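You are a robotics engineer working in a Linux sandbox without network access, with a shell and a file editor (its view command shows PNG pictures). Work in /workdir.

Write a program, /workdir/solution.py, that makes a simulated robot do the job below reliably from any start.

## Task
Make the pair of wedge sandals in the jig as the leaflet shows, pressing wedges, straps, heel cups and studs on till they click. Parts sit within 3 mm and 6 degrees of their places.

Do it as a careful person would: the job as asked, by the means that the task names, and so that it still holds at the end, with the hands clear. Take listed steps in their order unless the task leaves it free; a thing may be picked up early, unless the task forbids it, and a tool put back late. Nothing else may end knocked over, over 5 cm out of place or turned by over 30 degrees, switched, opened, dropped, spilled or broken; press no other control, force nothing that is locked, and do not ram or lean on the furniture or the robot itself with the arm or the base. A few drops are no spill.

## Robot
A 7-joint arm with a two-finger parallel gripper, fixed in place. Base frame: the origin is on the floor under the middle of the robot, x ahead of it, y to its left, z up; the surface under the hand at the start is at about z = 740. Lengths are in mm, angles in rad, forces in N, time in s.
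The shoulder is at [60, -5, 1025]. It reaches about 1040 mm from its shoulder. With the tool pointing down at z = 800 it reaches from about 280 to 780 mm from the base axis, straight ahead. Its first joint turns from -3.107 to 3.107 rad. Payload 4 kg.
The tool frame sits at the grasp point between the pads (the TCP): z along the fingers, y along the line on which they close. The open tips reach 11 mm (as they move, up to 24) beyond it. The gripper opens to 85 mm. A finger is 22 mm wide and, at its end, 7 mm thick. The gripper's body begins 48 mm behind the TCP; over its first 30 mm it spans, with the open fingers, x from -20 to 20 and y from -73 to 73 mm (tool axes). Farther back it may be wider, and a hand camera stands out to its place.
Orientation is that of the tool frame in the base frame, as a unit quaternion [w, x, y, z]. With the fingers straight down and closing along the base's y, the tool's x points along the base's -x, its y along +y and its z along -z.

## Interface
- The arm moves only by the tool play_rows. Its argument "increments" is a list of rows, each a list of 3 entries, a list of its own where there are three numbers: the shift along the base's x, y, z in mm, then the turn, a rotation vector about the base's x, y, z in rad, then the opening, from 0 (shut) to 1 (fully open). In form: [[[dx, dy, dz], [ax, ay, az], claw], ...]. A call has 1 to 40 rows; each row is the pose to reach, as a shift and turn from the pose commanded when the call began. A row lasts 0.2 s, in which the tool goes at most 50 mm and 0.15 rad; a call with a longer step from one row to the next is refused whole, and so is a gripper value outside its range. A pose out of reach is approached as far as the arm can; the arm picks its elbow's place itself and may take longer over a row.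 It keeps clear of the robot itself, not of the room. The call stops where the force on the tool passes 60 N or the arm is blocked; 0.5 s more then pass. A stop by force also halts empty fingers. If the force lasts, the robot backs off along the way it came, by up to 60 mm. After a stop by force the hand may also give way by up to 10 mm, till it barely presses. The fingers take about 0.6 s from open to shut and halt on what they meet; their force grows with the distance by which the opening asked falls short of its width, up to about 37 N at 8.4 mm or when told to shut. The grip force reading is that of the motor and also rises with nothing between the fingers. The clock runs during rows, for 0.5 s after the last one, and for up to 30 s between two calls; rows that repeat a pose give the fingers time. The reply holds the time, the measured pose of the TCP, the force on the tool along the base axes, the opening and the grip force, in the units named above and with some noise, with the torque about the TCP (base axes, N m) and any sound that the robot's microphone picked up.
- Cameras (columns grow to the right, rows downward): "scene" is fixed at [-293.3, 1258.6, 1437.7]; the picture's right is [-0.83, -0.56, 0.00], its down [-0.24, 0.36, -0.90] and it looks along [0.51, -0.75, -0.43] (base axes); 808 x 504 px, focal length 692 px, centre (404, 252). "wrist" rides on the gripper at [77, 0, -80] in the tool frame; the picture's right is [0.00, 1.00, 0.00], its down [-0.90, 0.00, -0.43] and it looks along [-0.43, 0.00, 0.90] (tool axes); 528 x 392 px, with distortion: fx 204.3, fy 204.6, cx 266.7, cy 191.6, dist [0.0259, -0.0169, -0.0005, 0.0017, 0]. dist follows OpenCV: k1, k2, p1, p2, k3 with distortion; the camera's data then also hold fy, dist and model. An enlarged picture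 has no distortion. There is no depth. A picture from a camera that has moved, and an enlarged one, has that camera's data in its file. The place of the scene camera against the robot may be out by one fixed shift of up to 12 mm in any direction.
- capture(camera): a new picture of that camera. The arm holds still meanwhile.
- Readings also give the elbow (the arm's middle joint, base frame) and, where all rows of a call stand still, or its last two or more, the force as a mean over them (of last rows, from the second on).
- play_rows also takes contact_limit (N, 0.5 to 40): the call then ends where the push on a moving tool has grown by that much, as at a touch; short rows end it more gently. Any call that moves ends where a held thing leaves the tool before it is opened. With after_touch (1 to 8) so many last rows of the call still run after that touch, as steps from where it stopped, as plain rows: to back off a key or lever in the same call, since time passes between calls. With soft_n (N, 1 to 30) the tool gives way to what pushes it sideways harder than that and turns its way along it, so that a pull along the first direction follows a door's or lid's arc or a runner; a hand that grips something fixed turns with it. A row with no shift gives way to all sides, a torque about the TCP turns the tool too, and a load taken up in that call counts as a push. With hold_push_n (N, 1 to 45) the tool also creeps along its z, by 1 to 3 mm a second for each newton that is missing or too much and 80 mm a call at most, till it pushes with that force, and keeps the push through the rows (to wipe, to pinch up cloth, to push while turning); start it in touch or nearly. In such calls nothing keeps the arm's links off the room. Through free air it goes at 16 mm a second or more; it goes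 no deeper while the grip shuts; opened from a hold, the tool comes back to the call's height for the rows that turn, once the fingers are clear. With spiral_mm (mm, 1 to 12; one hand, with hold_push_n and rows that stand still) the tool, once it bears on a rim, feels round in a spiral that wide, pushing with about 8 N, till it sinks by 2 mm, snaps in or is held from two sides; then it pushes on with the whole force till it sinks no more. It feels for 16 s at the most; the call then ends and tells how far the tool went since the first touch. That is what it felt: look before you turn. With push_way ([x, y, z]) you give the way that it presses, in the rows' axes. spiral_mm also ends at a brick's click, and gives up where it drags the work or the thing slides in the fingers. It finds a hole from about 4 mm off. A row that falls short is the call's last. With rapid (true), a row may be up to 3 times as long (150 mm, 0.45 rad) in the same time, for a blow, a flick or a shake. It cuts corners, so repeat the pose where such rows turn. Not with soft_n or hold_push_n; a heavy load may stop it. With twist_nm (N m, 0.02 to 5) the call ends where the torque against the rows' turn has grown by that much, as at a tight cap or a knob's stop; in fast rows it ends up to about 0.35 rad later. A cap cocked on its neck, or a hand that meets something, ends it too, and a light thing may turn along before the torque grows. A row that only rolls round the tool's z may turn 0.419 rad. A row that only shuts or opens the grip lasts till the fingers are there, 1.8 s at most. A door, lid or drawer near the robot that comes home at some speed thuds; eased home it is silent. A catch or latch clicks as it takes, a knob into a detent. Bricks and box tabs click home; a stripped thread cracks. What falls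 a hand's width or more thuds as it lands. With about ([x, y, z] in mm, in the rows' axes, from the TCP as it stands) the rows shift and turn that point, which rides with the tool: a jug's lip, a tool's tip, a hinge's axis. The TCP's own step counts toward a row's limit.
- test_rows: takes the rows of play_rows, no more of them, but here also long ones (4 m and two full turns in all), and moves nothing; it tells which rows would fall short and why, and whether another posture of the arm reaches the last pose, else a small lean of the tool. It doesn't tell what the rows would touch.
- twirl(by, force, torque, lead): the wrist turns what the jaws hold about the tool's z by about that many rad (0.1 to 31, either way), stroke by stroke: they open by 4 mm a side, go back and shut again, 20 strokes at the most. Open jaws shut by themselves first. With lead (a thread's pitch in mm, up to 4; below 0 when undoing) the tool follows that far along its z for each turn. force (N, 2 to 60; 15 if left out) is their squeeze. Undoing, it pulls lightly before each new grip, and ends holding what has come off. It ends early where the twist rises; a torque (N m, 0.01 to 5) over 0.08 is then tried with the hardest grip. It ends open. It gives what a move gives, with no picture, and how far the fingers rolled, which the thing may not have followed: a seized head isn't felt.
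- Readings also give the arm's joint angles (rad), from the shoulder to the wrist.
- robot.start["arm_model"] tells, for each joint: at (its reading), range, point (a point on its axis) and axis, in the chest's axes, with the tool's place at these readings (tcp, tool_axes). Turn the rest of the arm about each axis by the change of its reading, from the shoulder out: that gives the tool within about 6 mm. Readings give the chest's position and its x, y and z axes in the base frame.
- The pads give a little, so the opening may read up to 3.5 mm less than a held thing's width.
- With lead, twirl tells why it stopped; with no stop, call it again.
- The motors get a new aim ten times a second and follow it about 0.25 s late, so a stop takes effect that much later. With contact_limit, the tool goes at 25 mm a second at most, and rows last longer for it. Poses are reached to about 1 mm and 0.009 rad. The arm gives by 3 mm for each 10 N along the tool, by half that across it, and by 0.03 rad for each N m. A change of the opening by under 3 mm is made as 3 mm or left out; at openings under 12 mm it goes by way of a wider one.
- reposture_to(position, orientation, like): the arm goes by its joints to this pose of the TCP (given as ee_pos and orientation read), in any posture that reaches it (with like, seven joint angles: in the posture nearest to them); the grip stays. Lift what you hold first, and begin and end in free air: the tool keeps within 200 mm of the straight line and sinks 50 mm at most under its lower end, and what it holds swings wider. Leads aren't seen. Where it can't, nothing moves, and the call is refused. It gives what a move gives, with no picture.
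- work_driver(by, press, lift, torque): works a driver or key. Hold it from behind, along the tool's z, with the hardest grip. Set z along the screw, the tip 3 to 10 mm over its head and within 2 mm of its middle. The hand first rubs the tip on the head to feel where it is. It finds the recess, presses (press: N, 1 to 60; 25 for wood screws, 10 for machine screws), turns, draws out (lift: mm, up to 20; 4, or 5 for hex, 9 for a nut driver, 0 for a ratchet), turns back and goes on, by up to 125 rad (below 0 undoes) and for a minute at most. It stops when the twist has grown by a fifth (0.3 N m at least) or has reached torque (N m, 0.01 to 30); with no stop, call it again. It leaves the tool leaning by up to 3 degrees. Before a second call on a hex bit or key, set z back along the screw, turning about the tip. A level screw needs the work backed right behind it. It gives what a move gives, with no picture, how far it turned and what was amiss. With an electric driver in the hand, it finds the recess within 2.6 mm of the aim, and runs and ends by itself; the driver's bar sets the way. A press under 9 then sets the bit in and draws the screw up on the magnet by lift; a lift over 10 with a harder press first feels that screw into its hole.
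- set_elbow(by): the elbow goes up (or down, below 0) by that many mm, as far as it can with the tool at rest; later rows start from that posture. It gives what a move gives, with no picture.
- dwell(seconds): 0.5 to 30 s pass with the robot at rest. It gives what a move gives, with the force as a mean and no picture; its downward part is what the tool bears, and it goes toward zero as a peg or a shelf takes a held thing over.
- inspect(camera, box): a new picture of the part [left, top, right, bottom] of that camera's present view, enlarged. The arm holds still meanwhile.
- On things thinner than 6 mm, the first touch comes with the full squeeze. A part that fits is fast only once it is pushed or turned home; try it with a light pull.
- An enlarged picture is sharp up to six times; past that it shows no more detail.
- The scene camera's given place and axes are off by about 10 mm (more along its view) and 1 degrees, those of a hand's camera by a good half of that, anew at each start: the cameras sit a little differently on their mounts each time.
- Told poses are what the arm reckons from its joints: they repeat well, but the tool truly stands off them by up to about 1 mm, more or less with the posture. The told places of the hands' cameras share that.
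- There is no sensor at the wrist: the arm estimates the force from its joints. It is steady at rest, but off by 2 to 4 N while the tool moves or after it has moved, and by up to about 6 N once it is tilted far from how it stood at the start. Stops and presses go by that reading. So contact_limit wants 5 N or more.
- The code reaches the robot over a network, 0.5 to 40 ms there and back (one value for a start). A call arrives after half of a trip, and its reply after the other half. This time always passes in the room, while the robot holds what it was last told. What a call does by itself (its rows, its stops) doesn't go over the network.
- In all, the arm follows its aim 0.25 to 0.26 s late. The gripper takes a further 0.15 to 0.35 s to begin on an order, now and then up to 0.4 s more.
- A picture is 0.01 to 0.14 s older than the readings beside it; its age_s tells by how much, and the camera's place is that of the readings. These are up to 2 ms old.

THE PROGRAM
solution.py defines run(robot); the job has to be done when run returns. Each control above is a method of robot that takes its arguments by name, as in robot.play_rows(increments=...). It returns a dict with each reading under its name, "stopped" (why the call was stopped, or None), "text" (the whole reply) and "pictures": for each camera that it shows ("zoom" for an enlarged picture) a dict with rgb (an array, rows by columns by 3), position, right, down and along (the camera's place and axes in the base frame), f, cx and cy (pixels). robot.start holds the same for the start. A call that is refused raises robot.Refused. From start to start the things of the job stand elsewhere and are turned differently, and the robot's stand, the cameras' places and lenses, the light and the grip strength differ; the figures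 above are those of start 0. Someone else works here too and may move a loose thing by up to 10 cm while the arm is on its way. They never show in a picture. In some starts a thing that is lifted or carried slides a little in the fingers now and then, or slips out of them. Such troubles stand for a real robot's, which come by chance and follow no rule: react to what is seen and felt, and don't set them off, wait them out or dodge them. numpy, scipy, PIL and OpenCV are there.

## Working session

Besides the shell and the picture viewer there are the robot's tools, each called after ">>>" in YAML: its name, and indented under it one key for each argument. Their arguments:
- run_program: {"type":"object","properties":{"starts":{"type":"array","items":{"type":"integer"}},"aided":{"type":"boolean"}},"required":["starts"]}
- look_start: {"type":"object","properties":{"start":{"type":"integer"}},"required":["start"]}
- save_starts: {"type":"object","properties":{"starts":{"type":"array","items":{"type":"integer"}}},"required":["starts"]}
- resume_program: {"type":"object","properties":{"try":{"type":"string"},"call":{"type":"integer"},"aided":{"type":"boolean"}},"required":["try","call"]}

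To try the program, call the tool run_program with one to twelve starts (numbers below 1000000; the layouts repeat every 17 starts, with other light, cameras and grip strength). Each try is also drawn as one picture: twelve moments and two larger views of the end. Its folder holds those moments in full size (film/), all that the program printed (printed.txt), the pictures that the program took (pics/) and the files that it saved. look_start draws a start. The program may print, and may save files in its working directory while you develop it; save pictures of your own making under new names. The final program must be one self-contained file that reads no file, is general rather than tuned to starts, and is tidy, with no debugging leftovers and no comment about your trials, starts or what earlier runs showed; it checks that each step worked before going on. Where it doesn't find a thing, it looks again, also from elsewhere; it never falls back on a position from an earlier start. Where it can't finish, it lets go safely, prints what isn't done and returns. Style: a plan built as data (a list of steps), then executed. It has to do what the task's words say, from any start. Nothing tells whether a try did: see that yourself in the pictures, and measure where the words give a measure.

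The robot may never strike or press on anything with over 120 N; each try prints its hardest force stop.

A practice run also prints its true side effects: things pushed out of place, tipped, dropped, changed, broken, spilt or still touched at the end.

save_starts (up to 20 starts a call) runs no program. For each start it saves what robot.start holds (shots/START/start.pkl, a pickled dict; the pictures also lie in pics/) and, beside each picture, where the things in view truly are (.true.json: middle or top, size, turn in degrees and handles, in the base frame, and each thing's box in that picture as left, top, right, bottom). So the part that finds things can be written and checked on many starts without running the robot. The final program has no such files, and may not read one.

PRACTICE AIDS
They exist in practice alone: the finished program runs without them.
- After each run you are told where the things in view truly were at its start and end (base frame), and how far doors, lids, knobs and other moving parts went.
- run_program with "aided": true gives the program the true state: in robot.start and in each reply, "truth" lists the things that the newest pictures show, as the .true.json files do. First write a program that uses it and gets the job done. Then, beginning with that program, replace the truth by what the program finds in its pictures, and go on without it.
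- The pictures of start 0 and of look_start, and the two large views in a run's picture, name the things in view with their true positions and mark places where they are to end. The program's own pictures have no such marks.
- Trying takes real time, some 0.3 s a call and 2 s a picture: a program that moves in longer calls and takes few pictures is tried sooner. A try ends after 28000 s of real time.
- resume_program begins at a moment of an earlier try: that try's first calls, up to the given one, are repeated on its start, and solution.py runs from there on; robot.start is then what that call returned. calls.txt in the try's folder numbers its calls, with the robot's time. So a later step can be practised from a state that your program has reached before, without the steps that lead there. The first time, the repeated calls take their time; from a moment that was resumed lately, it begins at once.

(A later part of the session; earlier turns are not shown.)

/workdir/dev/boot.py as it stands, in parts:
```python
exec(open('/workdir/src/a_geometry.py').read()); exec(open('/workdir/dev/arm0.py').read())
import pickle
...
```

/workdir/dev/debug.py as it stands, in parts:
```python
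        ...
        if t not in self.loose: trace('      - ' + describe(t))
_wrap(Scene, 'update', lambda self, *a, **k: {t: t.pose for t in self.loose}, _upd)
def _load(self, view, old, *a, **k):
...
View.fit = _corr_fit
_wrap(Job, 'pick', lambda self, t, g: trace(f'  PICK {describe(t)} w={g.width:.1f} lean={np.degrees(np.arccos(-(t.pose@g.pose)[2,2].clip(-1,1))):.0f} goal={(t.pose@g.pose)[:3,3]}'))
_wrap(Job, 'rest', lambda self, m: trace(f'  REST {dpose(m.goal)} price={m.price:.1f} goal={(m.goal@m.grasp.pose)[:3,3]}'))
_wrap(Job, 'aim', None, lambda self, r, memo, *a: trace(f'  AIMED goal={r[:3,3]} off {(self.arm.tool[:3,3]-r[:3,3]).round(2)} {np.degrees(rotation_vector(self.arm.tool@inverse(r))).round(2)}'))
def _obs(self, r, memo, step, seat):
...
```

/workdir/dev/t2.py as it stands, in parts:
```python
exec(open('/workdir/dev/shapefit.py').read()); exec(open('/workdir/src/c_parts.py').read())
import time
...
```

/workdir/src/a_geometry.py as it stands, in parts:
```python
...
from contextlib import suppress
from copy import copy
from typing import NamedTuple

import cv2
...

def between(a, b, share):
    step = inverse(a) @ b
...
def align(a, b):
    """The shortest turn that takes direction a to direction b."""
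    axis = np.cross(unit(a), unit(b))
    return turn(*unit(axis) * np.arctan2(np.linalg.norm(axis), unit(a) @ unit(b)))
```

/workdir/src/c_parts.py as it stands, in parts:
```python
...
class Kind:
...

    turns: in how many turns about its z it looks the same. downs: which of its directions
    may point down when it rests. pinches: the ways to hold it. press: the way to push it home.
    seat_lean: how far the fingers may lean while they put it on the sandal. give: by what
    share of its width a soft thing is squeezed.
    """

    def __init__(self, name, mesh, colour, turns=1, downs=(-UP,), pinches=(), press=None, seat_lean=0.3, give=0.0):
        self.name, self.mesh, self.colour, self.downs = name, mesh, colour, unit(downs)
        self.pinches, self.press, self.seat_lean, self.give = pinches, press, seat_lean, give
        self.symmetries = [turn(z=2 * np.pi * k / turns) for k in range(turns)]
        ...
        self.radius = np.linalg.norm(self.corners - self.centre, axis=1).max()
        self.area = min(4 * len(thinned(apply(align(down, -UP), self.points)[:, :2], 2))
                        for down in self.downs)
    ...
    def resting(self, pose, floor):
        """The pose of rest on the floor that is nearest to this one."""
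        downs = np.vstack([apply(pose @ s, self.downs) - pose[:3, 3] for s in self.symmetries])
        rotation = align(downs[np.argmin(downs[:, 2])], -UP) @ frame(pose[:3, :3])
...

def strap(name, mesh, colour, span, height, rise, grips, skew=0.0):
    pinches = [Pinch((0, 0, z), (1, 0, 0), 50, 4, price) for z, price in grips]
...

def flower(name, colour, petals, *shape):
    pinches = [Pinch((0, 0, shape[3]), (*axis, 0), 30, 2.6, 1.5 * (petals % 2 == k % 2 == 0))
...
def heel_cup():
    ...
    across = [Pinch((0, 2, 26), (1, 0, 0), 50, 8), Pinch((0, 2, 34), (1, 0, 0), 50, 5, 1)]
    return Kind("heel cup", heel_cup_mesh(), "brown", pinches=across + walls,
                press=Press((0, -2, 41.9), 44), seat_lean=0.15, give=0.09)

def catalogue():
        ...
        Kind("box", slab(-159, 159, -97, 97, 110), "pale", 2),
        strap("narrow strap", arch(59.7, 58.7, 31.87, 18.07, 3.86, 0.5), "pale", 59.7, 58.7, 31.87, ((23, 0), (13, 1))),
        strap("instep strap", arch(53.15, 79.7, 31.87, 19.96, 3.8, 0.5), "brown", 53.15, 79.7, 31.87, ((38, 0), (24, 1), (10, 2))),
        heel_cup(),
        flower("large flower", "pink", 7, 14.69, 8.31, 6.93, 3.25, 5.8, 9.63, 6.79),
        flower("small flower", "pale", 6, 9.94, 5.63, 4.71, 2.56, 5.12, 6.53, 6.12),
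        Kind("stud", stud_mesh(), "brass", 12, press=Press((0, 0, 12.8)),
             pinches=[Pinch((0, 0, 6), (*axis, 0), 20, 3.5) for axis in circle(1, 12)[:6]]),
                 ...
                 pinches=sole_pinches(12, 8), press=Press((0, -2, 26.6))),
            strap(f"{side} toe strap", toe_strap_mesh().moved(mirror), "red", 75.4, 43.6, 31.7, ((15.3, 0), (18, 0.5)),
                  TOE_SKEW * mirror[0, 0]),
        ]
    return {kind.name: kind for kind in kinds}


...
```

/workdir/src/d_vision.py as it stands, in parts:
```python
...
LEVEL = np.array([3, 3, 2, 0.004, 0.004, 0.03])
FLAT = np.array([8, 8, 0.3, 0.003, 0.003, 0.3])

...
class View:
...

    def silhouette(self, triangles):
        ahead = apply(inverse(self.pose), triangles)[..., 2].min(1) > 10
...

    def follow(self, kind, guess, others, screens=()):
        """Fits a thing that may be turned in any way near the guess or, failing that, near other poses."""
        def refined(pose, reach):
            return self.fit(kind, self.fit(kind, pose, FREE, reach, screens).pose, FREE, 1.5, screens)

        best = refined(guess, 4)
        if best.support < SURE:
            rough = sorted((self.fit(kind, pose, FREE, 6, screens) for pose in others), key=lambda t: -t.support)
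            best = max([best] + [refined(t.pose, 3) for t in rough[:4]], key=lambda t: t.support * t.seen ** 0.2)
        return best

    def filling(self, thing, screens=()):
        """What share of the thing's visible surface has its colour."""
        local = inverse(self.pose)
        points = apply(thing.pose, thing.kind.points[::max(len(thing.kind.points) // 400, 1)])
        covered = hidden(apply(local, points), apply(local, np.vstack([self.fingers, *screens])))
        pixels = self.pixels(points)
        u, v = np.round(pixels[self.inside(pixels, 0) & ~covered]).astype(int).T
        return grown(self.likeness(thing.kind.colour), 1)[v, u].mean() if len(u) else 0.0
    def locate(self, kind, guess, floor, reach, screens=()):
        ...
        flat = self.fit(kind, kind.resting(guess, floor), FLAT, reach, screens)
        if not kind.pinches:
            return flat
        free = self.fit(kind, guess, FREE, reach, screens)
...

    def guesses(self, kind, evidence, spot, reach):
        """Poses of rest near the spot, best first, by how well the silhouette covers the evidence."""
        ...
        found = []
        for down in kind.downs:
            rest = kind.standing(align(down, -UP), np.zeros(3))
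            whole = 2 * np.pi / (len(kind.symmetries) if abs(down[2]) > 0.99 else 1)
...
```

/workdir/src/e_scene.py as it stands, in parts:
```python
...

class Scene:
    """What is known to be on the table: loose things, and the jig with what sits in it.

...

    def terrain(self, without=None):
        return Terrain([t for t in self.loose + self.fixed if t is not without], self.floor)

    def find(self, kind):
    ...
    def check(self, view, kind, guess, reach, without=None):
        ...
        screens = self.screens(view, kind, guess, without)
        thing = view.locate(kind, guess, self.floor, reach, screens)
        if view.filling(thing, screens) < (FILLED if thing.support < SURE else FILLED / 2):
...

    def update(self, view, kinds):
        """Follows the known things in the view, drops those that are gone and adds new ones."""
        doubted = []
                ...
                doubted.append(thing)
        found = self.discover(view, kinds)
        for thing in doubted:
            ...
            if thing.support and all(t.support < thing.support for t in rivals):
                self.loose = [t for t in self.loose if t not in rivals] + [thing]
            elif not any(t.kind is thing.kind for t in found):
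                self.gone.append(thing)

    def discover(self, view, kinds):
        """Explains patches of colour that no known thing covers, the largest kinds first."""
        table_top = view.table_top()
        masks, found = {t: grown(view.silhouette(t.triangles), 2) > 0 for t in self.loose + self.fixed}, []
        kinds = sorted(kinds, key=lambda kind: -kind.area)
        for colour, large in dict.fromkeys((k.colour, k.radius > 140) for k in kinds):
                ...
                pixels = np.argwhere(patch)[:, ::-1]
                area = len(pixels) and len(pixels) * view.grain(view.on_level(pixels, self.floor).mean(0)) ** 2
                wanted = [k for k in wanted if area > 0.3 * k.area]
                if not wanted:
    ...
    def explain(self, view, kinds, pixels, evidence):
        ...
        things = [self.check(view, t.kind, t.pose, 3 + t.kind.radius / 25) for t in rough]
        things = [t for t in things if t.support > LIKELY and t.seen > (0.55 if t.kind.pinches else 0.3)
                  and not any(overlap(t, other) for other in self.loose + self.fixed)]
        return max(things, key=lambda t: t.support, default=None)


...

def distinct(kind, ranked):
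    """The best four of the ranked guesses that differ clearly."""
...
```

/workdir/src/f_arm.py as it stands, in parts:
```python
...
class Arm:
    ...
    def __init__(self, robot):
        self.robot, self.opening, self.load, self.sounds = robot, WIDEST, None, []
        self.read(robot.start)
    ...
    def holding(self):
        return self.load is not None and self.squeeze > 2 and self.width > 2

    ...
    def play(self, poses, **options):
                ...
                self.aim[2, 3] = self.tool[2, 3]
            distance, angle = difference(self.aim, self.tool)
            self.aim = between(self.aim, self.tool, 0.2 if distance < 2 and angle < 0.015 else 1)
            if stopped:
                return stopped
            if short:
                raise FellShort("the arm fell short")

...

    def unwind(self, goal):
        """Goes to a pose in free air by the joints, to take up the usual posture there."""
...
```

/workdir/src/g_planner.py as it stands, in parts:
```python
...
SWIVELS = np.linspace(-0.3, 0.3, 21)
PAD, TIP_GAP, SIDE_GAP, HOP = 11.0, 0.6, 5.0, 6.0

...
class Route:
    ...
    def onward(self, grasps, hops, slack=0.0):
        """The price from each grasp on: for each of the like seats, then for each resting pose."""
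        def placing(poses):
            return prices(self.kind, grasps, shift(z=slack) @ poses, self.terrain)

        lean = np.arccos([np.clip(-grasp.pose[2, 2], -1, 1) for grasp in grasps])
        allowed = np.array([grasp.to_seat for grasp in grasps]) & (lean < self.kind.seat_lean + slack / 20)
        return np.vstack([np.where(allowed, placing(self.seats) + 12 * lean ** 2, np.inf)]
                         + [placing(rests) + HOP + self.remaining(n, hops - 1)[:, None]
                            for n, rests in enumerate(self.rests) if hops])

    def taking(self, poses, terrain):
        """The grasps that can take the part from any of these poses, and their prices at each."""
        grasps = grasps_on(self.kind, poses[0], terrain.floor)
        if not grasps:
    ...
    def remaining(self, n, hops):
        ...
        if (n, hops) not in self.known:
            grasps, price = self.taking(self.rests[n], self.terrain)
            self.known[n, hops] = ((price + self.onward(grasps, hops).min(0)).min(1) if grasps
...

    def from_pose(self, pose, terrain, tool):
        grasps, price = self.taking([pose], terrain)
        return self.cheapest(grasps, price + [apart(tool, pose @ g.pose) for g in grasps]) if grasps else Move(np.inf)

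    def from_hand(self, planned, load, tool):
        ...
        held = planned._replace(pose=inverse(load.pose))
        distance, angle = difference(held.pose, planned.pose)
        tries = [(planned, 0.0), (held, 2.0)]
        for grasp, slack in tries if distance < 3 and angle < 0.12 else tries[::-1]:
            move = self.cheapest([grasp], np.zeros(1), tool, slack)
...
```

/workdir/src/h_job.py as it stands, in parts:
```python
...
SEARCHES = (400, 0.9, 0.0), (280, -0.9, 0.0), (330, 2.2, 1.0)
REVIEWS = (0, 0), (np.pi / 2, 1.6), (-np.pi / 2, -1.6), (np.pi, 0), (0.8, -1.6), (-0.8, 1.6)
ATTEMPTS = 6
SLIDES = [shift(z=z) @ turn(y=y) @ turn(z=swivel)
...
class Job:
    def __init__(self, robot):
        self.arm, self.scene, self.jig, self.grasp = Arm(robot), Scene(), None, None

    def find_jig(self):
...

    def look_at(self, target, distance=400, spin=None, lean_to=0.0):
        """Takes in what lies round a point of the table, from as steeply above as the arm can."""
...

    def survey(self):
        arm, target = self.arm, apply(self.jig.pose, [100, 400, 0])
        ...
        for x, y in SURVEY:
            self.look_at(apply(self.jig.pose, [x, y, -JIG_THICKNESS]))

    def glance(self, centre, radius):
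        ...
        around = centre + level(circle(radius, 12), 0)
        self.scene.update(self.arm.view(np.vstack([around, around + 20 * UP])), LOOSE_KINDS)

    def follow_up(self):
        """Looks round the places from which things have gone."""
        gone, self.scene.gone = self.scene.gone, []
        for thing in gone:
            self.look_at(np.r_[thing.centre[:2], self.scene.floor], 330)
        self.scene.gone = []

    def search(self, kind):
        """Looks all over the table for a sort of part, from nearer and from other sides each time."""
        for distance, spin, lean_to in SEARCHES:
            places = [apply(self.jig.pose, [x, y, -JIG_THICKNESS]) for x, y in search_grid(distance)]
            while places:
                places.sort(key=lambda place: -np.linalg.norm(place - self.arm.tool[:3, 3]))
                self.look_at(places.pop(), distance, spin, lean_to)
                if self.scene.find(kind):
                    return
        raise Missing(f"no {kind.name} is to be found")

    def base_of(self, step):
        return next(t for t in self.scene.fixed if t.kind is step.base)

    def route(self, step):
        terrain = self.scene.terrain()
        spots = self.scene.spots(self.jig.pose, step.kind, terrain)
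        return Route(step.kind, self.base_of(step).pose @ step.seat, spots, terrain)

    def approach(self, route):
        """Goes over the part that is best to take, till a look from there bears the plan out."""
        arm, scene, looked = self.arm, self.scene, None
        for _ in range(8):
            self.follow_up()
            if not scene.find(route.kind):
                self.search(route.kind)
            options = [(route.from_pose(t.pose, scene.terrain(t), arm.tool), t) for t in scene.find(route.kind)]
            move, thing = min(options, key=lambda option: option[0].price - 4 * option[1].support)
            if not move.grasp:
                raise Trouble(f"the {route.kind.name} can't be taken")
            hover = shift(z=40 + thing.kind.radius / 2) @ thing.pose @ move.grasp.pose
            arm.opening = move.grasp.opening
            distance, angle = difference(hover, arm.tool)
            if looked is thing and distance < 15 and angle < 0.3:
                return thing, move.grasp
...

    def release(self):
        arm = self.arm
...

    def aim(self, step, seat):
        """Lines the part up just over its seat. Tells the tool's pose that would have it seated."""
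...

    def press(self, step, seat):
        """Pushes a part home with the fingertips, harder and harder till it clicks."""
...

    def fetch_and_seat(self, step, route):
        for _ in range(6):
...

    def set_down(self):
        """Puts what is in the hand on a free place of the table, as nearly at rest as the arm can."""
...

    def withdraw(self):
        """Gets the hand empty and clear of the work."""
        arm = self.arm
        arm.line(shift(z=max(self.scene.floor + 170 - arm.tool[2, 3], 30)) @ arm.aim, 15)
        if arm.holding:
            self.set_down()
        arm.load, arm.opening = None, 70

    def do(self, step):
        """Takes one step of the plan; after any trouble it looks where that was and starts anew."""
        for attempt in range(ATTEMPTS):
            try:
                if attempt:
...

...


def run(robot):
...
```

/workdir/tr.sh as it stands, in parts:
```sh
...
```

>>> resume_program:
  try: "031_start2"
  call: 170

```text
start 2: the program ran to its end; ended at 403 s after 90 calls; force stops 0; side effects: none; picture: runs/032_start2/film.png
truly, at the start (base frame, mm): left outsole middle [395.0, 181.0, 752.0], turned -89.0 degrees; left midsole middle [401.0, 296.0, 744.0], turned -91.0 degrees; large flower middle [652.0, -48.0, 743.0], turned -171.0 degrees; small flower middle [669.0, 168.0, 743.0], turned -1.0 degrees; right outsole middle [401.0, -193.0, 752.0], turned -91.0 degrees; right midsole middle [395.0, -299.0, 744.0], turned -90.0 degrees; large flower middle [590.0, -113.0, 743.0], turned -90.0 degrees; small flower middle [680.0, 62.0, 743.0], turned -60.0 degrees; left cork wedge middle [351.0, 493.0, 758.0], turned -11.0 degrees; left toe strap middle [650.0, 520.0, 751.0], turned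 -146.0 degrees; narrow strap middle [601.0, 281.0, 754.0], turned 84.0 degrees; instep strap middle [685.0, 412.0, 750.0], turned -77.0 degrees; heel cup middle [599.0, 69.0, 761.0], turned 55.0 degrees; flower stud middle [657.0, 328.0, 746.0], turned -149.0 degrees; right cork wedge middle [439.0, -504.0, 758.0], turned 161.0 degrees; right toe strap middle [655.0, -303.0, 751.0], turned -16.0 degrees
truly, at the end (base frame, mm): left outsole middle [408.0, 60.0, 762.0], turned -90.0 degrees; left midsole middle [408.0, 60.0, 762.0], turned -90.0 degrees; small flower middle [669.0, 168.0, 743.0], turned -1.0 degrees; right outsole middle [409.0, -58.0, 762.0], turned -89.0 degrees; right midsole middle [409.0, -58.0, 762.0], turned -89.0 degrees; small flower middle [680.0, 62.0, 743.0], turned -60.0 degrees; left cork wedge middle [408.0, 60.0, 785.0], turned -90.0 degrees; left toe strap middle [368.0, 454.0, 772.0], turned -180.0 degrees; narrow strap middle [601.0, 281.0, 754.0], turned 84.0 degrees; instep strap middle [685.0, 412.0, 750.0], turned -77.0 degrees; flower stud middle [657.0, 328.0, 746.0], turned -149.0 degrees; right cork wedge middle [409.0, -58.0, 785.0], turned -89.0 degrees; right toe strap middle [655.0, -303.0, 751.0], turned -16.0 degrees; narrow strap middle [661.0, -391.0, 749.0], turned 30.0 degrees; instep strap middle [665.0, -228.0, 750.0], turned 111.0 degrees; flower stud middle [745.0, -204.0, 746.0], turned 33.0 degrees
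```

```bash
cd /workdir && ./tr.sh 032 '^ [+~-] ' | grep "TEST\|load\|!!\|play\[1\].*/[1-9]\|Error" | sed 's/d=\[[^]]*\]//' | cut -c1-120;  python3 dev/show.py 032 2 3 -4 -1 -c 4 -s 0.9
```

```text
 #149 320.9s play[1]  p=[368.3, 469.2, 765.7] F=[-0.7, -0.6, 3.8] w=75.2/48 
TEST (0, 0, 15.3) 0 75.40000000000009 75.2 47.9
 load sup=0.80 moved [0.26 0.4 0.29] [-0. -0.2 0. ]
 load sup=0.77 moved [-0.08 -0.01 9.25] [-0.2 -0.2 -0.6]
 load sup=0.79 moved [0.31 0.03 7.39] [-0.2 -2.1 -0.6]
!! the left toe strap is not seen in the hand
 #166 343.6s play[1]  p=[367.2, 453.3, 765.5] F=[-0.1, -0.1, 2.8] w=75.6/19 
TEST (0, 0, 15.3) 1 75.40000000000036 75.6 19.0
 load sup=0.79 moved [-0.52 0.19 0.02] [-0.1 -0.1 -0. ]
 load sup=0.78 moved [ 0.06 0. -0.01] [-0. 0. 0.]
 load sup=0.79 moved [ 0. -0.01 -0. ] [ 0. 0. -0.]
 load sup=0.79 moved [-0. 0. 0.] [-0. -0. -0.]
 #184 359.9s play[1]  p=[367.5, 453.3, 762.1] F=[1.2, 0.2, 2.4] w=76.0/49 
TEST (0, 0, 12) 0 75.40000000000042 76.0 48.9
 load sup=0.79 moved [0.21 0.3 0.17] [ 0.1 -0.3 -0.1]
 load sup=0.79 moved [ 0.07 0. -0.02] [-0. 0. -0.]
 load sup=0.79 moved [ 0.01 -0. -0. ] [ 0. 0. -0.]
 load sup=0.80 moved [-0. -0. 0.] [0. 0. 0.]
 #202 375.7s play[1]  p=[367.9, 453.8, 762.4] F=[0.2, 0.0, 1.9] w=75.6/23 
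TEST (0, 0, 12) 1 75.40000000000111 75.6 22.8
 load sup=0.81 moved [-0.06 0.14 0.26] [-0.1 -0.2 -0. ]
 load sup=0.79 moved [ 0.02 -0.01 -0.01] [ 0. -0. -0.]
 load sup=0.81 moved [ 0.01 -0. -0. ] [0. 0. 0.]
 load sup=0.80 moved [-0.01 0. 0. ] [-0. -0. 0.]
 #220 393.2s play[1]  p=[367.7, 453.5, 798.6] F=[-0.8, -0.4, 3.0] w=21.6/49 
TEST (0, 0, 41.7) 0 21.73452006939327 21.6 48.9
 load sup=0.70 moved [-0.35 0.61 0.15] [-0.5 -0.2 -0.3]
 load sup=0.72 moved [ 0.01 -0.07 0.03] [0.1 0. 0.1]
 load sup=0.71 moved [ 0. -0.01 -0. ] [ 0. 0. -0.]
 load sup=0.72 moved [ 0.01 0.02 -0.02] [-0. -0. -0.]
```

View /workdir/tmp/a.png

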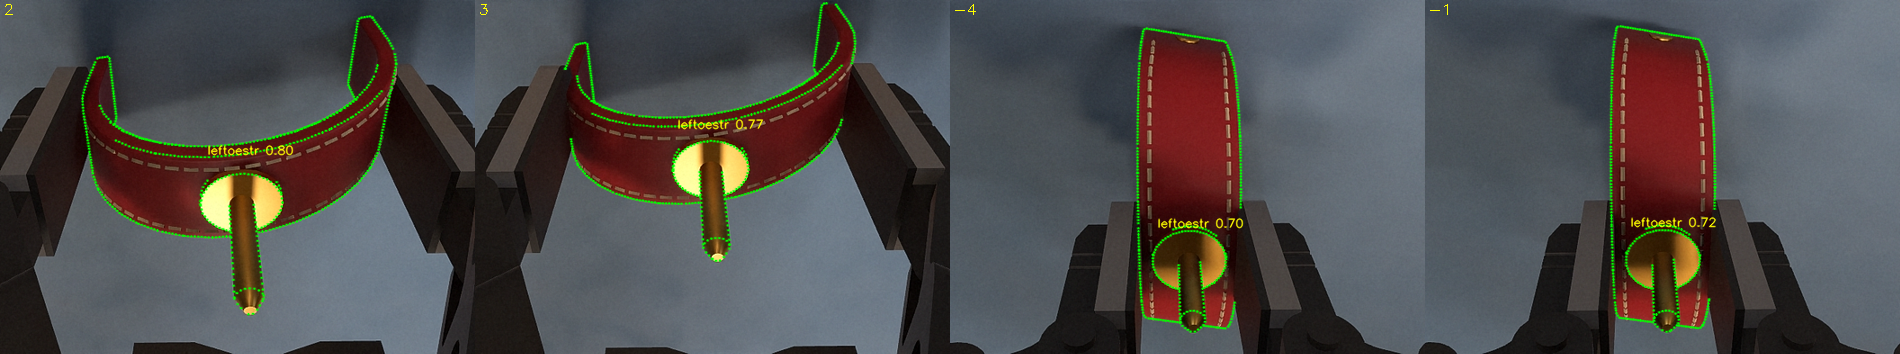

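```bash
cd /workdir && cat > tmp/e.py <<'EOF'
exec(open('/workdir/dev/ed.py').read())
P,V,S,H,A,G='src/c_parts.py','src/d_vision.py','src/e_scene.py','src/h_job.py','src/f_arm.py','src/g_planner.py'
sub('src/a_geometry.py',"from copy import copy\n","from copy import copy\nfrom functools import cache\n")
# ---- parts
span(P,'def strap(','def flower(','''def strap(name, colour, span, height, rise, width, thickness, grips):
    pinches = [Pinch((0, 0, z), (1, 0, 0), 50, 4, price) for z, price in grips]
    return Kind(name, arch(span, height, rise, width, thickness, 0.5), colour, 2, (-UP, (0, -1, 0)),
                pinches=pinches + wall_pinches(span, height, rise), press=Press((0, 0, height)), seat_lean=0.15)


def toe_strap(name, mirror):
    """Its legs are too short to hold in the notches, so it goes to its seat by its crown."""
    skew = TOE_SKEW * mirror[0, 0]
    legs = [Pinch((0, 0, z), (1, 0, 0), 50, 4, price, False) for z, price in ((12.5, 0), (14.5, 2))]
    crown = [Pinch((0, 0, 41.7), (-skew, 1, 0), 30, 7)]
    return Kind(name, toe_strap_mesh().moved(mirror), "red", 2, (-UP, (skew, -1, 0)),
                pinches=legs + crown + wall_pinches(75.4, 43.6, 31.7, skew), press=Press((0, 0, 44.6), 9), seat_lean=0.15)


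''')
span(P,'        strap("narrow strap"','        heel_cup(),','''        strap("narrow strap", "pale", 59.7, 58.7, 31.87, 18.07, 3.86, ((22, 0), (13, 1))),
        strap("instep strap", "brown", 53.15, 79.7, 31.87, 19.96, 3.8, ((38, 0), (24, 1), (10, 2))),
''')
span(P,'            strap(f"{side} toe strap"','        ]\n    return {kind','''            toe_strap(f"{side} toe strap", mirror),
''')
sub(P,'''turns: in how many turns about its z it looks the same. downs: which of its directions
    may point down when it rests. pinches: the ways to hold it. press: the way to push it home.
    seat_lean: how far the fingers may lean while they put it on the sandal. give: by what
    share of its width a soft thing is squeezed.''','''turns: in how many turns about its z it looks the same. downs: which of its directions
    may point down when it is laid out or set down; falls: and which else after a fall.
    pinches: the ways to hold it. press: the way to push it home. seat_lean: how far the
    fingers may lean while they put it on the sandal. give: by what share of its width a
    soft thing is squeezed.''')
sub(P,'''turns=1, downs=(-UP,), pinches=(), press=None, seat_lean=0.3, give=0.0):
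        self.name, self.mesh, self.colour, self.downs = name, mesh, colour, unit(downs)
''','''turns=1, downs=(-UP,), falls=(), pinches=(), press=None,
                 seat_lean=0.3, give=0.0):
        self.name, self.mesh, self.colour = name, mesh, colour
        self.downs, self.lies = unit(downs), unit([*downs, *falls])
''')
sub(P,"apply(pose @ s, self.downs) - pose","apply(pose @ s, self.lies) - pose")
sub(P,'Kind("stud", stud_mesh(), "brass", 12, press','Kind("stud", stud_mesh(), "brass", 12, falls=[(1, 0, 0)], press')
sub(P,'''"brown", pinches=across + walls,
                press=Press((0, -2, 41.9), 44), seat_lean=0.15, give=0.09)''','''"brown", falls=[(0, 1, 0)], pinches=across + walls,
                press=Press((0, -2, 41.9), 44), seat_lean=0.15, give=0.11)''')
sub(P,'''        self.area = min(''','''        self.solid, self.tiny = self.radius > 100, self.radius < 12
        self.area = min(''')
# ---- vision
sub(V,"FLAT = np.array","UNTURNED = np.array([8, 8, 8, 0.005, 0.005, 0.005])\nFLAT = np.array")
span(V,"    def follow(","    def filling",'''    def follow(self, kind, guess, others, screens=()):
        """Fits a thing near the guess or, where that is clearly better, near one of the other poses.

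        The outline of a tiny thing does not tell how it is turned: it stays turned as guessed.
        """
        def refined(pose, reach):
            return self.fit(kind, self.fit(kind, pose, spread, reach, screens).pose, spread, 1.5, screens)

        spread = UNTURNED if kind.tiny else FREE
        near = refined(guess, 4)
        if near.support >= SURE:
            return near
        others = [pose for pose in others if not kind.tiny or difference(pose, guess)[1] < 0.01]
        rough = sorted((self.fit(kind, pose, spread, 6, screens) for pose in others), key=lambda t: -t.support)
        far = max((refined(t.pose, 3) for t in rough[:4]), key=lambda t: t.support * t.seen ** 0.2)
        return far if far.support > near.support + 0.06 else near

''')
sub(V,'''        if not kind.pinches:
            return flat''','''        if not kind.pinches or kind.tiny and flat.support > LIKELY:
            return flat''')
sub(V,'def guesses(self, kind, evidence, spot, reach):','def guesses(self, kind, evidence, spot, reach, downs=None):')
sub(V,"        for down in kind.downs:\n            rest = kind.standing(align","        for down in kind.downs if downs is None else downs:\n            rest = kind.standing(align")
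sub('src/a_geometry.py','''    axis = np.cross(unit(a), unit(b))
    return turn(*unit(axis) * np.arctan2(np.linalg.norm(axis), unit(a) @ unit(b)))''','''    axis = np.cross(unit(a) + [1e-9, 0, 0], unit(b))
    return turn(*unit(axis) * np.arctan2(np.linalg.norm(axis), unit(a) @ unit(b)))


def directions(count):
    """Directions spread evenly over all sides."""
    z, angle = np.linspace(-1, 1, count), 2.4 * np.arange(count)
    return np.c_[np.sqrt(1 - z ** 2) * np.cos(angle), np.sqrt(1 - z ** 2) * np.sin(angle), z]''')
# ---- scene
sub(S,'''class Scene:
''','''@cache
def relief(kind):
    return Terrain([Thing(kind, np.eye(4))], -1000.0)


def depth_in(thing, points):
    """How far each point lies under the top of a solid thing."""
    return -relief(thing.kind).clearance(apply(inverse(thing.pose), points)[..., None, :], 1)


class Scene:
''')
sub(S,'''    def terrain(self, without=None):
        return Terrain([t for t in self.loose + self.fixed if t is not without], self.floor)
''','''    def terrain(self, *without):
        return Terrain([t for t in self.loose + self.fixed if t not in without], self.floor)

    def level(self, kind, pose):
        """The height of what most of a part lies on: the table, a board or a sole."""
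        points = apply(pose, kind.points[::1 + len(kind.points) // 200])
        below = [t for t in self.loose + self.fixed if t.kind.solid and t.kind is not kind and t.kind not in FURNITURE]
        heights = [points[:, 2] + depth_in(t, points) for t in below if kind.pinches]
        return float(np.median(np.max([np.full(len(points), self.floor)] + heights, 0)))

    def on_jig(self, thing):
        return abs(apply(inverse(self.fixed[0].pose), thing.centre)[:2]).max() < 135
''')
sub(S,"view.locate(kind, guess, self.floor, reach, screens)","view.locate(kind, guess, self.level(kind, guess), reach, screens)")
sub(S,'''    def update(self, view, kinds):
        """Follows the known things in the view, drops those that are gone and adds new ones."""''','''    def update(self, view, lost=None):
        """Follows the known things in the view, drops those that are gone and adds new ones.

        Tells whether a part of the sort `lost` has turned up.
        """''')
sub(S,"found = self.discover(view, kinds)","found = self.discover(view)")
sub(S,'''                self.loose = [t for t in self.loose if t not in rivals] + [thing]
            elif not any(t.kind is thing.kind for t in found):
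                self.gone.append(thing)
''','''                self.loose = [t for t in self.loose if t not in rivals] + [thing]
            elif not any(t.kind is thing.kind for t in found):
                self.gone.append(thing)
        new = [t for t in found if t.kind is lost and not any(overlap(t, old) for old in doubted)]
        return bool(new or lost and self.hunt(view, lost))
''')
sub(S,"def discover(self, view, kinds):","def discover(self, view):")
sub(S,"kinds = sorted(kinds, key=lambda kind: -kind.area)","kinds = sorted(LOOSE_KINDS, key=lambda kind: -kind.area)")
sub(S,'''                area = len(pixels) and len(pixels) * view.grain(view.on_level(pixels, self.floor).mean(0)) ** 2
                wanted = [k for k in wanted if area > 0.3 * k.area]''','''                wanted = [k for k in wanted if view.area(pixels, self.floor) > 0.3 * k.area]''')
sub(V,"    def silhouette(",'''    def area(self, pixels, z):
        return len(pixels) and len(pixels) * self.grain(self.on_level(pixels, z).mean(0)) ** 2

    def silhouette(''')
sub(S,'''        things = [t for t in things if t.support > LIKELY and t.seen > (0.55 if t.kind.pinches else 0.3)
                  and not any(overlap(t, other) for other in self.loose + self.fixed)]
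        return max(things, key=lambda t: t.support, default=None)
''','''        return self.best_of([t for t in things if t.seen > (0.55 if t.kind.pinches else 0.3)], LIKELY)

    def best_of(self, things, support):
        things = sorted((t for t in things if t.support > support), key=lambda t: -t.support)
        return next((t for t in things if not any(overlap(t, other) for other in self.loose + self.fixed)), None)

    def hunt(self, view, kind):
        """Looks for a part that has fallen: turned in any way, and also on top of other things."""
        alike = [t.triangles for t in self.loose + self.fixed if t.kind.colour == kind.colour]
        free = view.table_top() & np.all([view.open] + [grown(view.silhouette(t), 2) == 0 for t in alike], 0)
        evidence = (2 * grown(view.likeness(kind.colour), 1) - 1) * free
        left, things = free & (view.likeness(kind.colour) > 0.5), []
        for _ in range(4):
            patch = left & largest_patch(grown(left.astype(np.uint8), 2) > 0)
            pixels, left = np.argwhere(patch)[:, ::-1], left & ~patch
            if view.area(pixels, self.floor) < 0.25 * kind.area:
                break
            for z in (self.floor, self.floor + 25):
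                spot = [*view.on_level(pixels, z + min(kind.radius / 2, 15)).mean(0)[:2], z]
                downs = np.vstack([kind.lies, [d for d in directions(40) if d[2] < -0.8 or not kind.solid]])
                ranked = view.guesses(kind, evidence, spot, 0.7 * kind.radius, downs)
                rough = [view.fit(kind, pose, FREE, 3 + kind.radius / 10, self.screens(view, kind, pose))
                         for score, pose in distinct(kind, ranked, 20) if score > 0.2]
                rough = sorted(rough, key=lambda t: -t.support * t.seen)[:5]
                things += [self.check(view, kind, t.pose, 3) for t in rough]
        thing = self.best_of([t for t in things if t.seen > 0.4], 0.6)
        self.loose += [thing] if thing else []
        return thing
''')
span(S,"def distinct(",None,'''def distinct(kind, ranked, count=4):
    """The best of the ranked guesses that differ clearly."""
    chosen = []
    for score, pose in ranked:
        if len(chosen) < count and all(mismatch(kind, pose, other) > 0.25 * kind.radius for _, other in chosen):
            chosen.append((score, pose))
    return chosen


def overlap(a, b):
    """Whether two things claim the same room."""
    if np.linalg.norm(a.centre - b.centre) > a.kind.radius + b.kind.radius:
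        return False
    small, large = sorted((a, b), key=lambda t: t.kind.radius)
    if large.kind in FURNITURE:
        x, y, _ = apply(inverse(large.pose), small.centre) - large.kind.centre
        return bool((np.abs([x, y]) < np.ptp(large.kind.corners, axis=0)[:2] / 2 + 8).all())
    points = apply(small.pose, small.kind.points[::1 + len(small.kind.points) // 300])
    if large.kind.solid:
        depth = depth_in(large, points[:, None] + level(circle(3, 4), 0)).min(1)
        above_bottom = apply(inverse(large.pose), points)[:, 2] > large.kind.corners[:, 2].min() + 1
        if ((depth > 3) & above_bottom).mean() > 0.1:
            return True
    tree = cKDTree(apply(large.pose, large.kind.points[::1 + len(large.kind.points) // 8000]))
    near = np.isfinite(tree.query(points, distance_upper_bound=2.5)[0]).mean()
    return near > (0.6 if is_board(large.kind) else 0.3)
''')
# ---- arm
sub(A,"self.robot, self.opening, self.load, self.sounds = robot, WIDEST, None, []","self.robot, self.opening, self.load, self.held_width, self.sounds = robot, WIDEST, None, np.inf, []")
sub(A,"self.squeeze > 2 and self.width > 2","self.squeeze > 2 and self.width > max(self.held_width - 4, 2)")
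sub(A,'''            if stopped:
                return stopped
            if short:''','''            if stopped:
                self.held_width = np.inf if "left the tool" in stopped else self.held_width
                return stopped
            if short:''')
sub(A,'''    def unwind(''','''    def take(self, thing, opening):
        """Shuts the fingers to this opening on a thing."""
        self.grip(opening)
        self.load, self.held_width = Thing(thing.kind, inverse(self.tool) @ thing.pose), self.width

    def unwind(''')
# ---- planner
sub(G,"def taking(self, poses, terrain):","def taking(self, poses, floor, terrain):")
sub(G,"grasps_on(self.kind, poses[0], terrain.floor)","grasps_on(self.kind, poses[0], floor)")
sub(G,"self.taking(self.rests[n], self.terrain)","self.taking(self.rests[n], self.terrain.floor, self.terrain)")
sub(G,'''    def from_pose(self, pose, terrain, tool):
        grasps, price = self.taking([pose], terrain)
        return self.cheapest(grasps, price + [apart(tool, pose @ g.pose) for g in grasps]) if grasps else Move(np.inf)
''','''    def from_pose(self, pose, floor, terrain, tool):
        """The first move for a part that lies somewhere; if need be, one that ends with a small drop."""
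        grasps, price = self.taking([pose], floor, terrain)
        for slack in (0, DROP) if grasps else ():
            move = self.cheapest(grasps, price + [2 * slack + apart(tool, pose @ g.pose) for g in grasps], slack=slack)
            if move.grasp:
                return move
        return Move(np.inf)
''')
sub(G,"tries = [(planned, 0.0), (held, 2.0)]\n        for grasp, slack in tries if distance < 3 and angle < 0.12 else tries[::-1]:",
      "tries = [(planned, 0.0), (held, 2.0)][::1 if distance < 3 and angle < 0.12 else -1]\n        for grasp, slack in tries + [(held, DROP + 2)]:")
sub(G,"PAD, TIP_GAP, SIDE_GAP, HOP = 11.0, 0.6, 5.0, 6.0","PAD, TIP_GAP, SIDE_GAP, DROP, HOP = 11.0, 0.6, 5.0, 8.0, 6.0")
sub(G,"(lean < self.kind.seat_lean + slack / 20)","(lean < self.kind.seat_lean + 0.1 * (slack > 0))")
sub(G,'''        def placing(poses):
            return prices(self.kind, grasps, shift(z=slack) @ poses, self.terrain)
''','''        def placing(poses, gap):
            return prices(self.kind, grasps, shift(z=gap) @ poses, self.terrain)
''')
sub(G,"placing(self.seats) + 12","placing(self.seats, min(slack, 2)) + 12"); sub(G,"[placing(rests) + HOP","[placing(rests, slack) + HOP")
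# ---- job
span(H,"    def look_at(","    def survey",'''    def look_at(self, target, distance=400, spin=None, lean_to=0.0, lost=None):
        """Takes in what lies round a point of the table, from as steeply above as the arm can.

        Tells whether a part of the sort `lost` has turned up.
        """
        arm, terrain, target = self.arm, self.scene.terrain(), np.r_[target[:2], self.scene.floor]
        if spin is None:
            spin = wrap(heading(self.jig.pose) + np.pi / 2 - azimuth(target))
        for lean in (0.1, -0.1, 0.2, -0.2, 0.3, -0.3, 0.4, -0.4, 0.5, 0.6, 0.7, 0.8):
            pose = arm.viewpoint(target, distance, lean, lean_to, spin)
            if reachable(pose) and terrain.clearance(apply(pose, BODY_POINTS), 22) > 20:
                arm.visit(pose, terrain)
                field = level(rectangle(-0.6, 0.34, -0.6, 0.6), 1) * distance
                return self.scene.update(arm.view(apply(arm.tool @ shift(*arm.mount[:3, 3]), field)), lost)
        return False

''')
sub(H,"self.look_at(apply(self.jig.pose, [x, y, -JIG_THICKNESS]))","self.look_at(apply(self.jig.pose, [x, y, 0]))")
sub(H,"around + 20 * UP])), LOOSE_KINDS)","around + 20 * UP])))")
span(H,"    def follow_up(","    def release(",'''    def follow_up(self):
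        """Looks round the places from which things have gone, till they turn up."""
        gone, self.scene.gone = self.scene.gone, []
        for thing in gone:
            for distance, spin in FOLLOW_UPS:
                if self.look_at(thing.centre, distance, spin, lost=thing.kind):
                    break
        self.scene.gone = []

    def search(self, kind):
        """Looks all over the table for a sort of part, from nearer and from other sides each time."""
        for distance, spin, lean_to in SEARCHES:
            places = [apply(self.jig.pose, [x, y, 0]) for x, y in search_grid(distance)]
            while places:
                places.sort(key=lambda place: -np.linalg.norm(place - self.arm.tool[:3, 3]))
                if self.look_at(places.pop(), distance, spin, lean_to, kind):
                    return
        raise Missing(f"no {kind.name} is to be found")

    def base_of(self, step):
        return next(t for t in self.scene.fixed if t.kind is step.base)

    def seat_of(self, step):
        return self.base_of(step).pose @ step.seat

    def route(self, step):
        scene = self.scene
        spots = scene.spots(self.jig.pose, step.kind, scene.terrain())
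        return Route(step.kind, self.seat_of(step), spots, scene.terrain(*filter(scene.on_jig, scene.find(step.kind))))

    def approach(self, route):
        """Goes over the part that is best to take, till a look from there bears the plan out."""
        arm, scene, looked = self.arm, self.scene, None
        for _ in range(8):
            self.follow_up()
            if not scene.find(route.kind):
                self.search(route.kind)
            moves = {t: route.from_pose(t.pose, scene.level(t.kind, t.pose), scene.terrain(t), arm.tool)
                     for t in scene.find(route.kind)}
            thing = min(moves, key=lambda t: moves[t].price - 4 * t.support - 40 * scene.on_jig(t) * t.support)
            grasp = moves[thing].grasp
            if not grasp:
                self.look_at(thing.centre, 230, self.random.uniform(-2, 2))
                raise Trouble(f"the {route.kind.name} can't be taken")
            hover = shift(z=40 + thing.kind.radius / 2) @ thing.pose @ grasp.pose
            arm.opening = grasp.opening
            distance, angle = difference(hover, arm.tool)
            if looked is thing and distance < 15 and angle < 0.3:
                return thing, moves[thing]
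            arm.travel(hover, scene.terrain())
            self.glance(thing.centre, thing.kind.radius + 35)
            looked = min(scene.find(route.kind), key=lambda t: np.linalg.norm(t.centre - thing.centre), default=None)
        raise Trouble(f"the {route.kind.name} does not keep its place")

    def reach_for(self, thing, grasp):
        """Brings the open fingers round a part; where they have to go very low, they feel for the table."""
        arm, kind, goal = self.arm, thing.kind, thing.pose @ grasp.pose
        floor = self.scene.level(kind, thing.pose)
        shut, opened = [apply(goal, fingers(FINGER_POINTS, width))[:, 2].min() - floor
                        for width in (grasp.width, grasp.opening)]
        arm.line(shift(z=min(kind.outline(thing.pose, 0)[:, 2].max() - floor - opened + 14, 50)) @ goal, 20)
        seen = self.scene.check(arm.view(kind.outline(thing.pose, 8)), kind, thing.pose, 3, thing)
        if seen.seen > 0.3 and (seen.support < LIKELY / 2 or np.linalg.norm(seen.centre - thing.centre) > 4):
            raise Trouble("the part has moved")
        if shut > 1.2:
            if arm.lower(goal, 1):
                raise Trouble("the fingers met something")
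            return
        touched = arm.lower(shift(z=-opened - 4) @ goal, 7)
        off = arm.tool[2, 3] - goal[2, 3] + opened
        if off > 2.5:
            raise Trouble("the fingers met something")
        arm.line(shift(z=off * touched) @ goal)

    def pick(self, thing, move):
        """Takes a part: hard where it is to be seated, more gently where it is soft or only turned over."""
        arm, kind, self.grasp, width = self.arm, thing.kind, move.grasp, move.grasp.width
        self.reach_for(thing, move.grasp)
        squeezed = kind.give * width if kind.give else width if move.seats else 6
        arm.take(thing, width - squeezed if width > 25 else 0)
        self.scene.loose.remove(thing)
        if not arm.holding or not -5 - kind.give * width < arm.width - width < 5:
            arm.held_width = np.inf
            raise Trouble("the grip missed")
        arm.line(shift(z=25) @ arm.aim, 10)

    def check_load(self, points=()):
        """Measures how the part sits in the fingers. Gives the picture, which also holds the points."""
        arm, kind = self.arm, self.arm.load.kind
        pose = arm.tool @ arm.load.pose
        view = arm.view(np.vstack([kind.outline(pose, 8), *points]))
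        share = 1 - kind.give if arm.width < 20 else min((arm.width - 0.6) / self.grasp.width, 1)
        shape = kind.squeezed(inverse(arm.load.pose), share if kind.give and share < 0.975 else 1)
        pads = arm.tool @ shift(z=fingertip(arm.width) - 6)
        held = view.follow(shape, pose, [pads @ slide @ inverse(pads) @ pose for slide in SLIDES])
        if held.support < LIKELY or not arm.holding:
            raise Trouble(f"the {kind.name} is not seen in the hand")
        arm.load = Thing(kind, inverse(arm.tool) @ held.pose, held.support)
        return view

    def carry(self, step, route):
        """Takes the part over its seat, or over a resting place if the grip does not do for that."""
        arm, checked = self.arm, False
        for _ in range(5):
            if not arm.holding:
                raise Trouble("the part slipped out")
            move = route.from_hand(self.grasp, arm.load, arm.tool)
            hover = shift(z=step.entry * move.seats + 18) @ move.goal @ move.grasp.pose
            distance, angle = difference(hover, arm.tool)
            if checked and distance < 15 and angle < 0.3:
                return move
            arm.travel(hover, self.scene.terrain())
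            checked = self.check_load()
        raise Trouble("the part does not keep its place in the hand")

''')
span(H,"    def aim(","    def press(",'''    def aim(self, step, move):
        """Lines the part up just over its seat. Tells the tool's pose that would have it seated.

        Tells nothing if the part has shifted so far in the fingers that the move has to be planned anew.
        """
        arm, seat = self.arm, move.goal
        goal = planned = seat @ move.grasp.pose
        for _ in range(4):
            arm.line(shift(z=step.entry + 6) @ goal, 10)
            view = self.check_load([step.kind.outline(shift(z=-10) @ seat, 0.3 * step.kind.radius)])
            held = Thing(step.kind, arm.tool @ arm.load.pose)
            before, goal = goal, self.correction(view, step, held) @ seat @ inverse(arm.load.pose)
            if not close(planned, goal, 6, 0.1):
                return None
            if close(before, goal, 1.5, 0.03):
                break
        arm.line(shift(z=step.entry + 3) @ goal, 1.5)
        return goal

    def insert(self, step, move):
        """Lets the part down into its seat, feeling for the way in where it catches. Tells whether it let go."""
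        arm, home = self.arm, self.aim(step, move)
        if home is None:
            return False
        arm.sounds.clear()
        arm.lower(shift(z=-3) @ home, step.entry + 6)
        flush, sank = home[2, 3] + (2.5 if step.clicks else 0.8), np.inf
        while sank > 1.5 and arm.tool[2, 3] > flush and arm.holding and not arm.clicked:
            sank = arm.push(10)
        if arm.tool[2, 3] > home[2, 3] + 3.5 and arm.holding and not arm.clicked:
            arm.push(10, spiral_mm=2)
        is_in = arm.tool[2, 3] < home[2, 3] + 3.5
        if is_in and step.clicks and arm.holding and not arm.clicked:
            arm.push(np.clip(0.55 * arm.squeeze, 8, 20))
        if arm.force[2] > 6:
            arm.push(3)
        if is_in or arm.clicked or not arm.holding:
            self.release()
            return True
        arm.line(shift(z=step.entry + 10) @ arm.aim, 5)
        return False

''')
span(H,"    def fetch_and_seat(","    def set_down(",'''    def fetch_and_seat(self, step):
        route = self.route(step)
        for _ in range(7):
            if not self.arm.load:
                self.pick(*self.approach(route))
            move = self.carry(step, route)
            if not move.seats:
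                self.rest(move)
            elif self.insert(step, move):
                return self.settle(step, move.goal)
        raise Trouble("the part does not go in")

''')
span(H,"    def withdraw(","    def review(",'''    def withdraw(self):
        """Gets the hand empty and clear of the work."""
        arm, scene = self.arm, self.scene
        if arm.load and not arm.holding:
            scene.gone.append(Thing(arm.load.kind, arm.tool @ arm.load.pose))
            arm.load = None
            arm.grip(self.grasp.opening)
        try:
            arm.line(shift(z=max(scene.floor + 170 - arm.tool[2, 3], 10)) @ arm.aim, 15)
        except FellShort:
            arm.unwind(arm.viewpoint(self.jig.centre, 400))
        if arm.holding:
            self.set_down()
        arm.opening = 70

    def recover(self, step):
        """Withdraws and looks at where things went wrong. Tells whether the part has come to lie in its seat."""
        arm, scene, seat = self.arm, self.scene, self.seat_of(step)
        place, centre = arm.tool[:3, 3].copy(), apply(seat, step.kind.centre)
        self.withdraw()
        if np.linalg.norm((place - centre)[:2]) < step.kind.radius + 40:
            arm.visit(first_reachable([arm.viewpoint(centre, 130 + step.kind.radius, lean) for lean in (0, 0.2, -0.2)]),
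                      scene.terrain())
            part = self.observe(step, seat)
            if part.support > LIKELY and step.kind.offset(seat, part.pose) < 6:
                scene.loose = [t for t in scene.loose if t.kind is not step.kind or not overlap(t, part)]
                scene.gone = [t for t in scene.gone if t.kind is not step.kind]
                return True
        if not scene.gone:
            self.look_at(place + 40 * unit(place * [1, 1, 0]), 330)
        self.follow_up()
        return False

    def do(self, step):
        """Takes one step of the plan; after any trouble it takes it up anew."""
        self.arm.sounds.clear()
        for attempt in range(ATTEMPTS):
            try:
                if attempt and self.recover(step):
                    return self.settle(step, self.seat_of(step))
                return self.fetch_and_seat(step)
            except Missing:
                raise
            except Trouble as trouble:
                print(f"{step.title}: {trouble}")
        raise Trouble(f"the {step.title} would not go on")

''')
sub(H,"self.arm, self.scene, self.jig, self.grasp = Arm(robot), Scene(), None, None","self.arm, self.scene, self.jig, self.grasp = Arm(robot), Scene(), None, None\n        self.random = np.random.default_rng(0)")
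sub(H,"REVIEWS = ","FOLLOW_UPS = (330, None), (270, 1.5), (270, -1.5)\nREVIEWS = ")
sub(H,"ATTEMPTS = 6","ATTEMPTS = 8")
sub(H,'''            distance, angle = difference(hover, arm.tool)
            if looked is thing and distance < 15 and angle < 0.3:''','''            if looked is thing and close(hover, arm.tool, 15, 0.3):''')
sub(H,'''            distance, angle = difference(hover, arm.tool)
            if checked and distance < 15 and angle < 0.3:''','''            if checked and close(hover, arm.tool, 15, 0.3):''')
sub(A,'''            distance, angle = difference(self.aim, self.tool)
            self.aim = between(self.aim, self.tool, 0.2 if distance < 2 and angle < 0.015 else 1)''','''            self.aim = between(self.aim, self.tool, 0.2 if close(self.aim, self.tool, 2, 0.015) else 1)''')
sub(G,'''        distance, angle = difference(held.pose, planned.pose)
        tries = [(planned, 0.0), (held, 2.0)][::1 if distance < 3 and angle < 0.12 else -1]''','''        tries = [(planned, 0.0), (held, 2.0)][::1 if close(held.pose, planned.pose, 3, 0.12) else -1]''')
sub('src/a_geometry.py',"def between(",'''def close(a, b, distance, angle):
    return bool(np.less(difference(a, b), (distance, angle)).all())


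def between(''')
D='dev/debug.py'
sub(D,"_wrap(Job, 'pick', lambda self, t, g:","_wrap(Job, 'reach_for', lambda self, t, g:")
sub(D,"lambda self, r, memo, *a: trace(f'  AIMED","lambda self, r, memo, *a: trace('  AIM REPLAN') if r is None else trace(f'  AIMED")
sub(D,"_wrap(Scene, 'update',","_wrap(Scene, 'hunt', lambda self, v, k: _time.process_time(), lambda self, r, t0, v, k: trace(f'      HUNT {k.name} {_time.process_time()-t0:.0f}s', r and describe(r)))\n_wrap(Scene, 'update',")
EOF
python3 tmp/e.py && ./steps.sh 0 20 && cat dev/t12.py | head -30; grep -n "update\|discover" dev/t4.py
```

```text
1975 solution.py
exec(open('/workdir/dev/lib.py').read())
j=state('runs/018_start0/state_6.pkl'); s=j.scene
np.set_printoptions(precision=0)
for i in (6,8,10):
    step=PLAN[i]; t0=time.time(); r=j.route(step)
    spots=s.spots(j.jig.pose,step.kind,r.terrain); print(step.title,spots)
    for n in range(len(r.rests)):
        for h in (0,1): print(n,h,r.remaining(n,h))
    for t in s.find(step.kind):
        g,p=r.taking([t.pose],s.terrain(t)); m=r.from_pose(t.pose,s.terrain(t),shift(400,0,900)@DOWN); print(describe(t),len(g),m.price)
    print(time.time()-t0)
topmap(r.terrain,spots)
14:        v=mkview(e); sc.update(v,[k for k in KINDS.values() if k.name!='jig'])
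```

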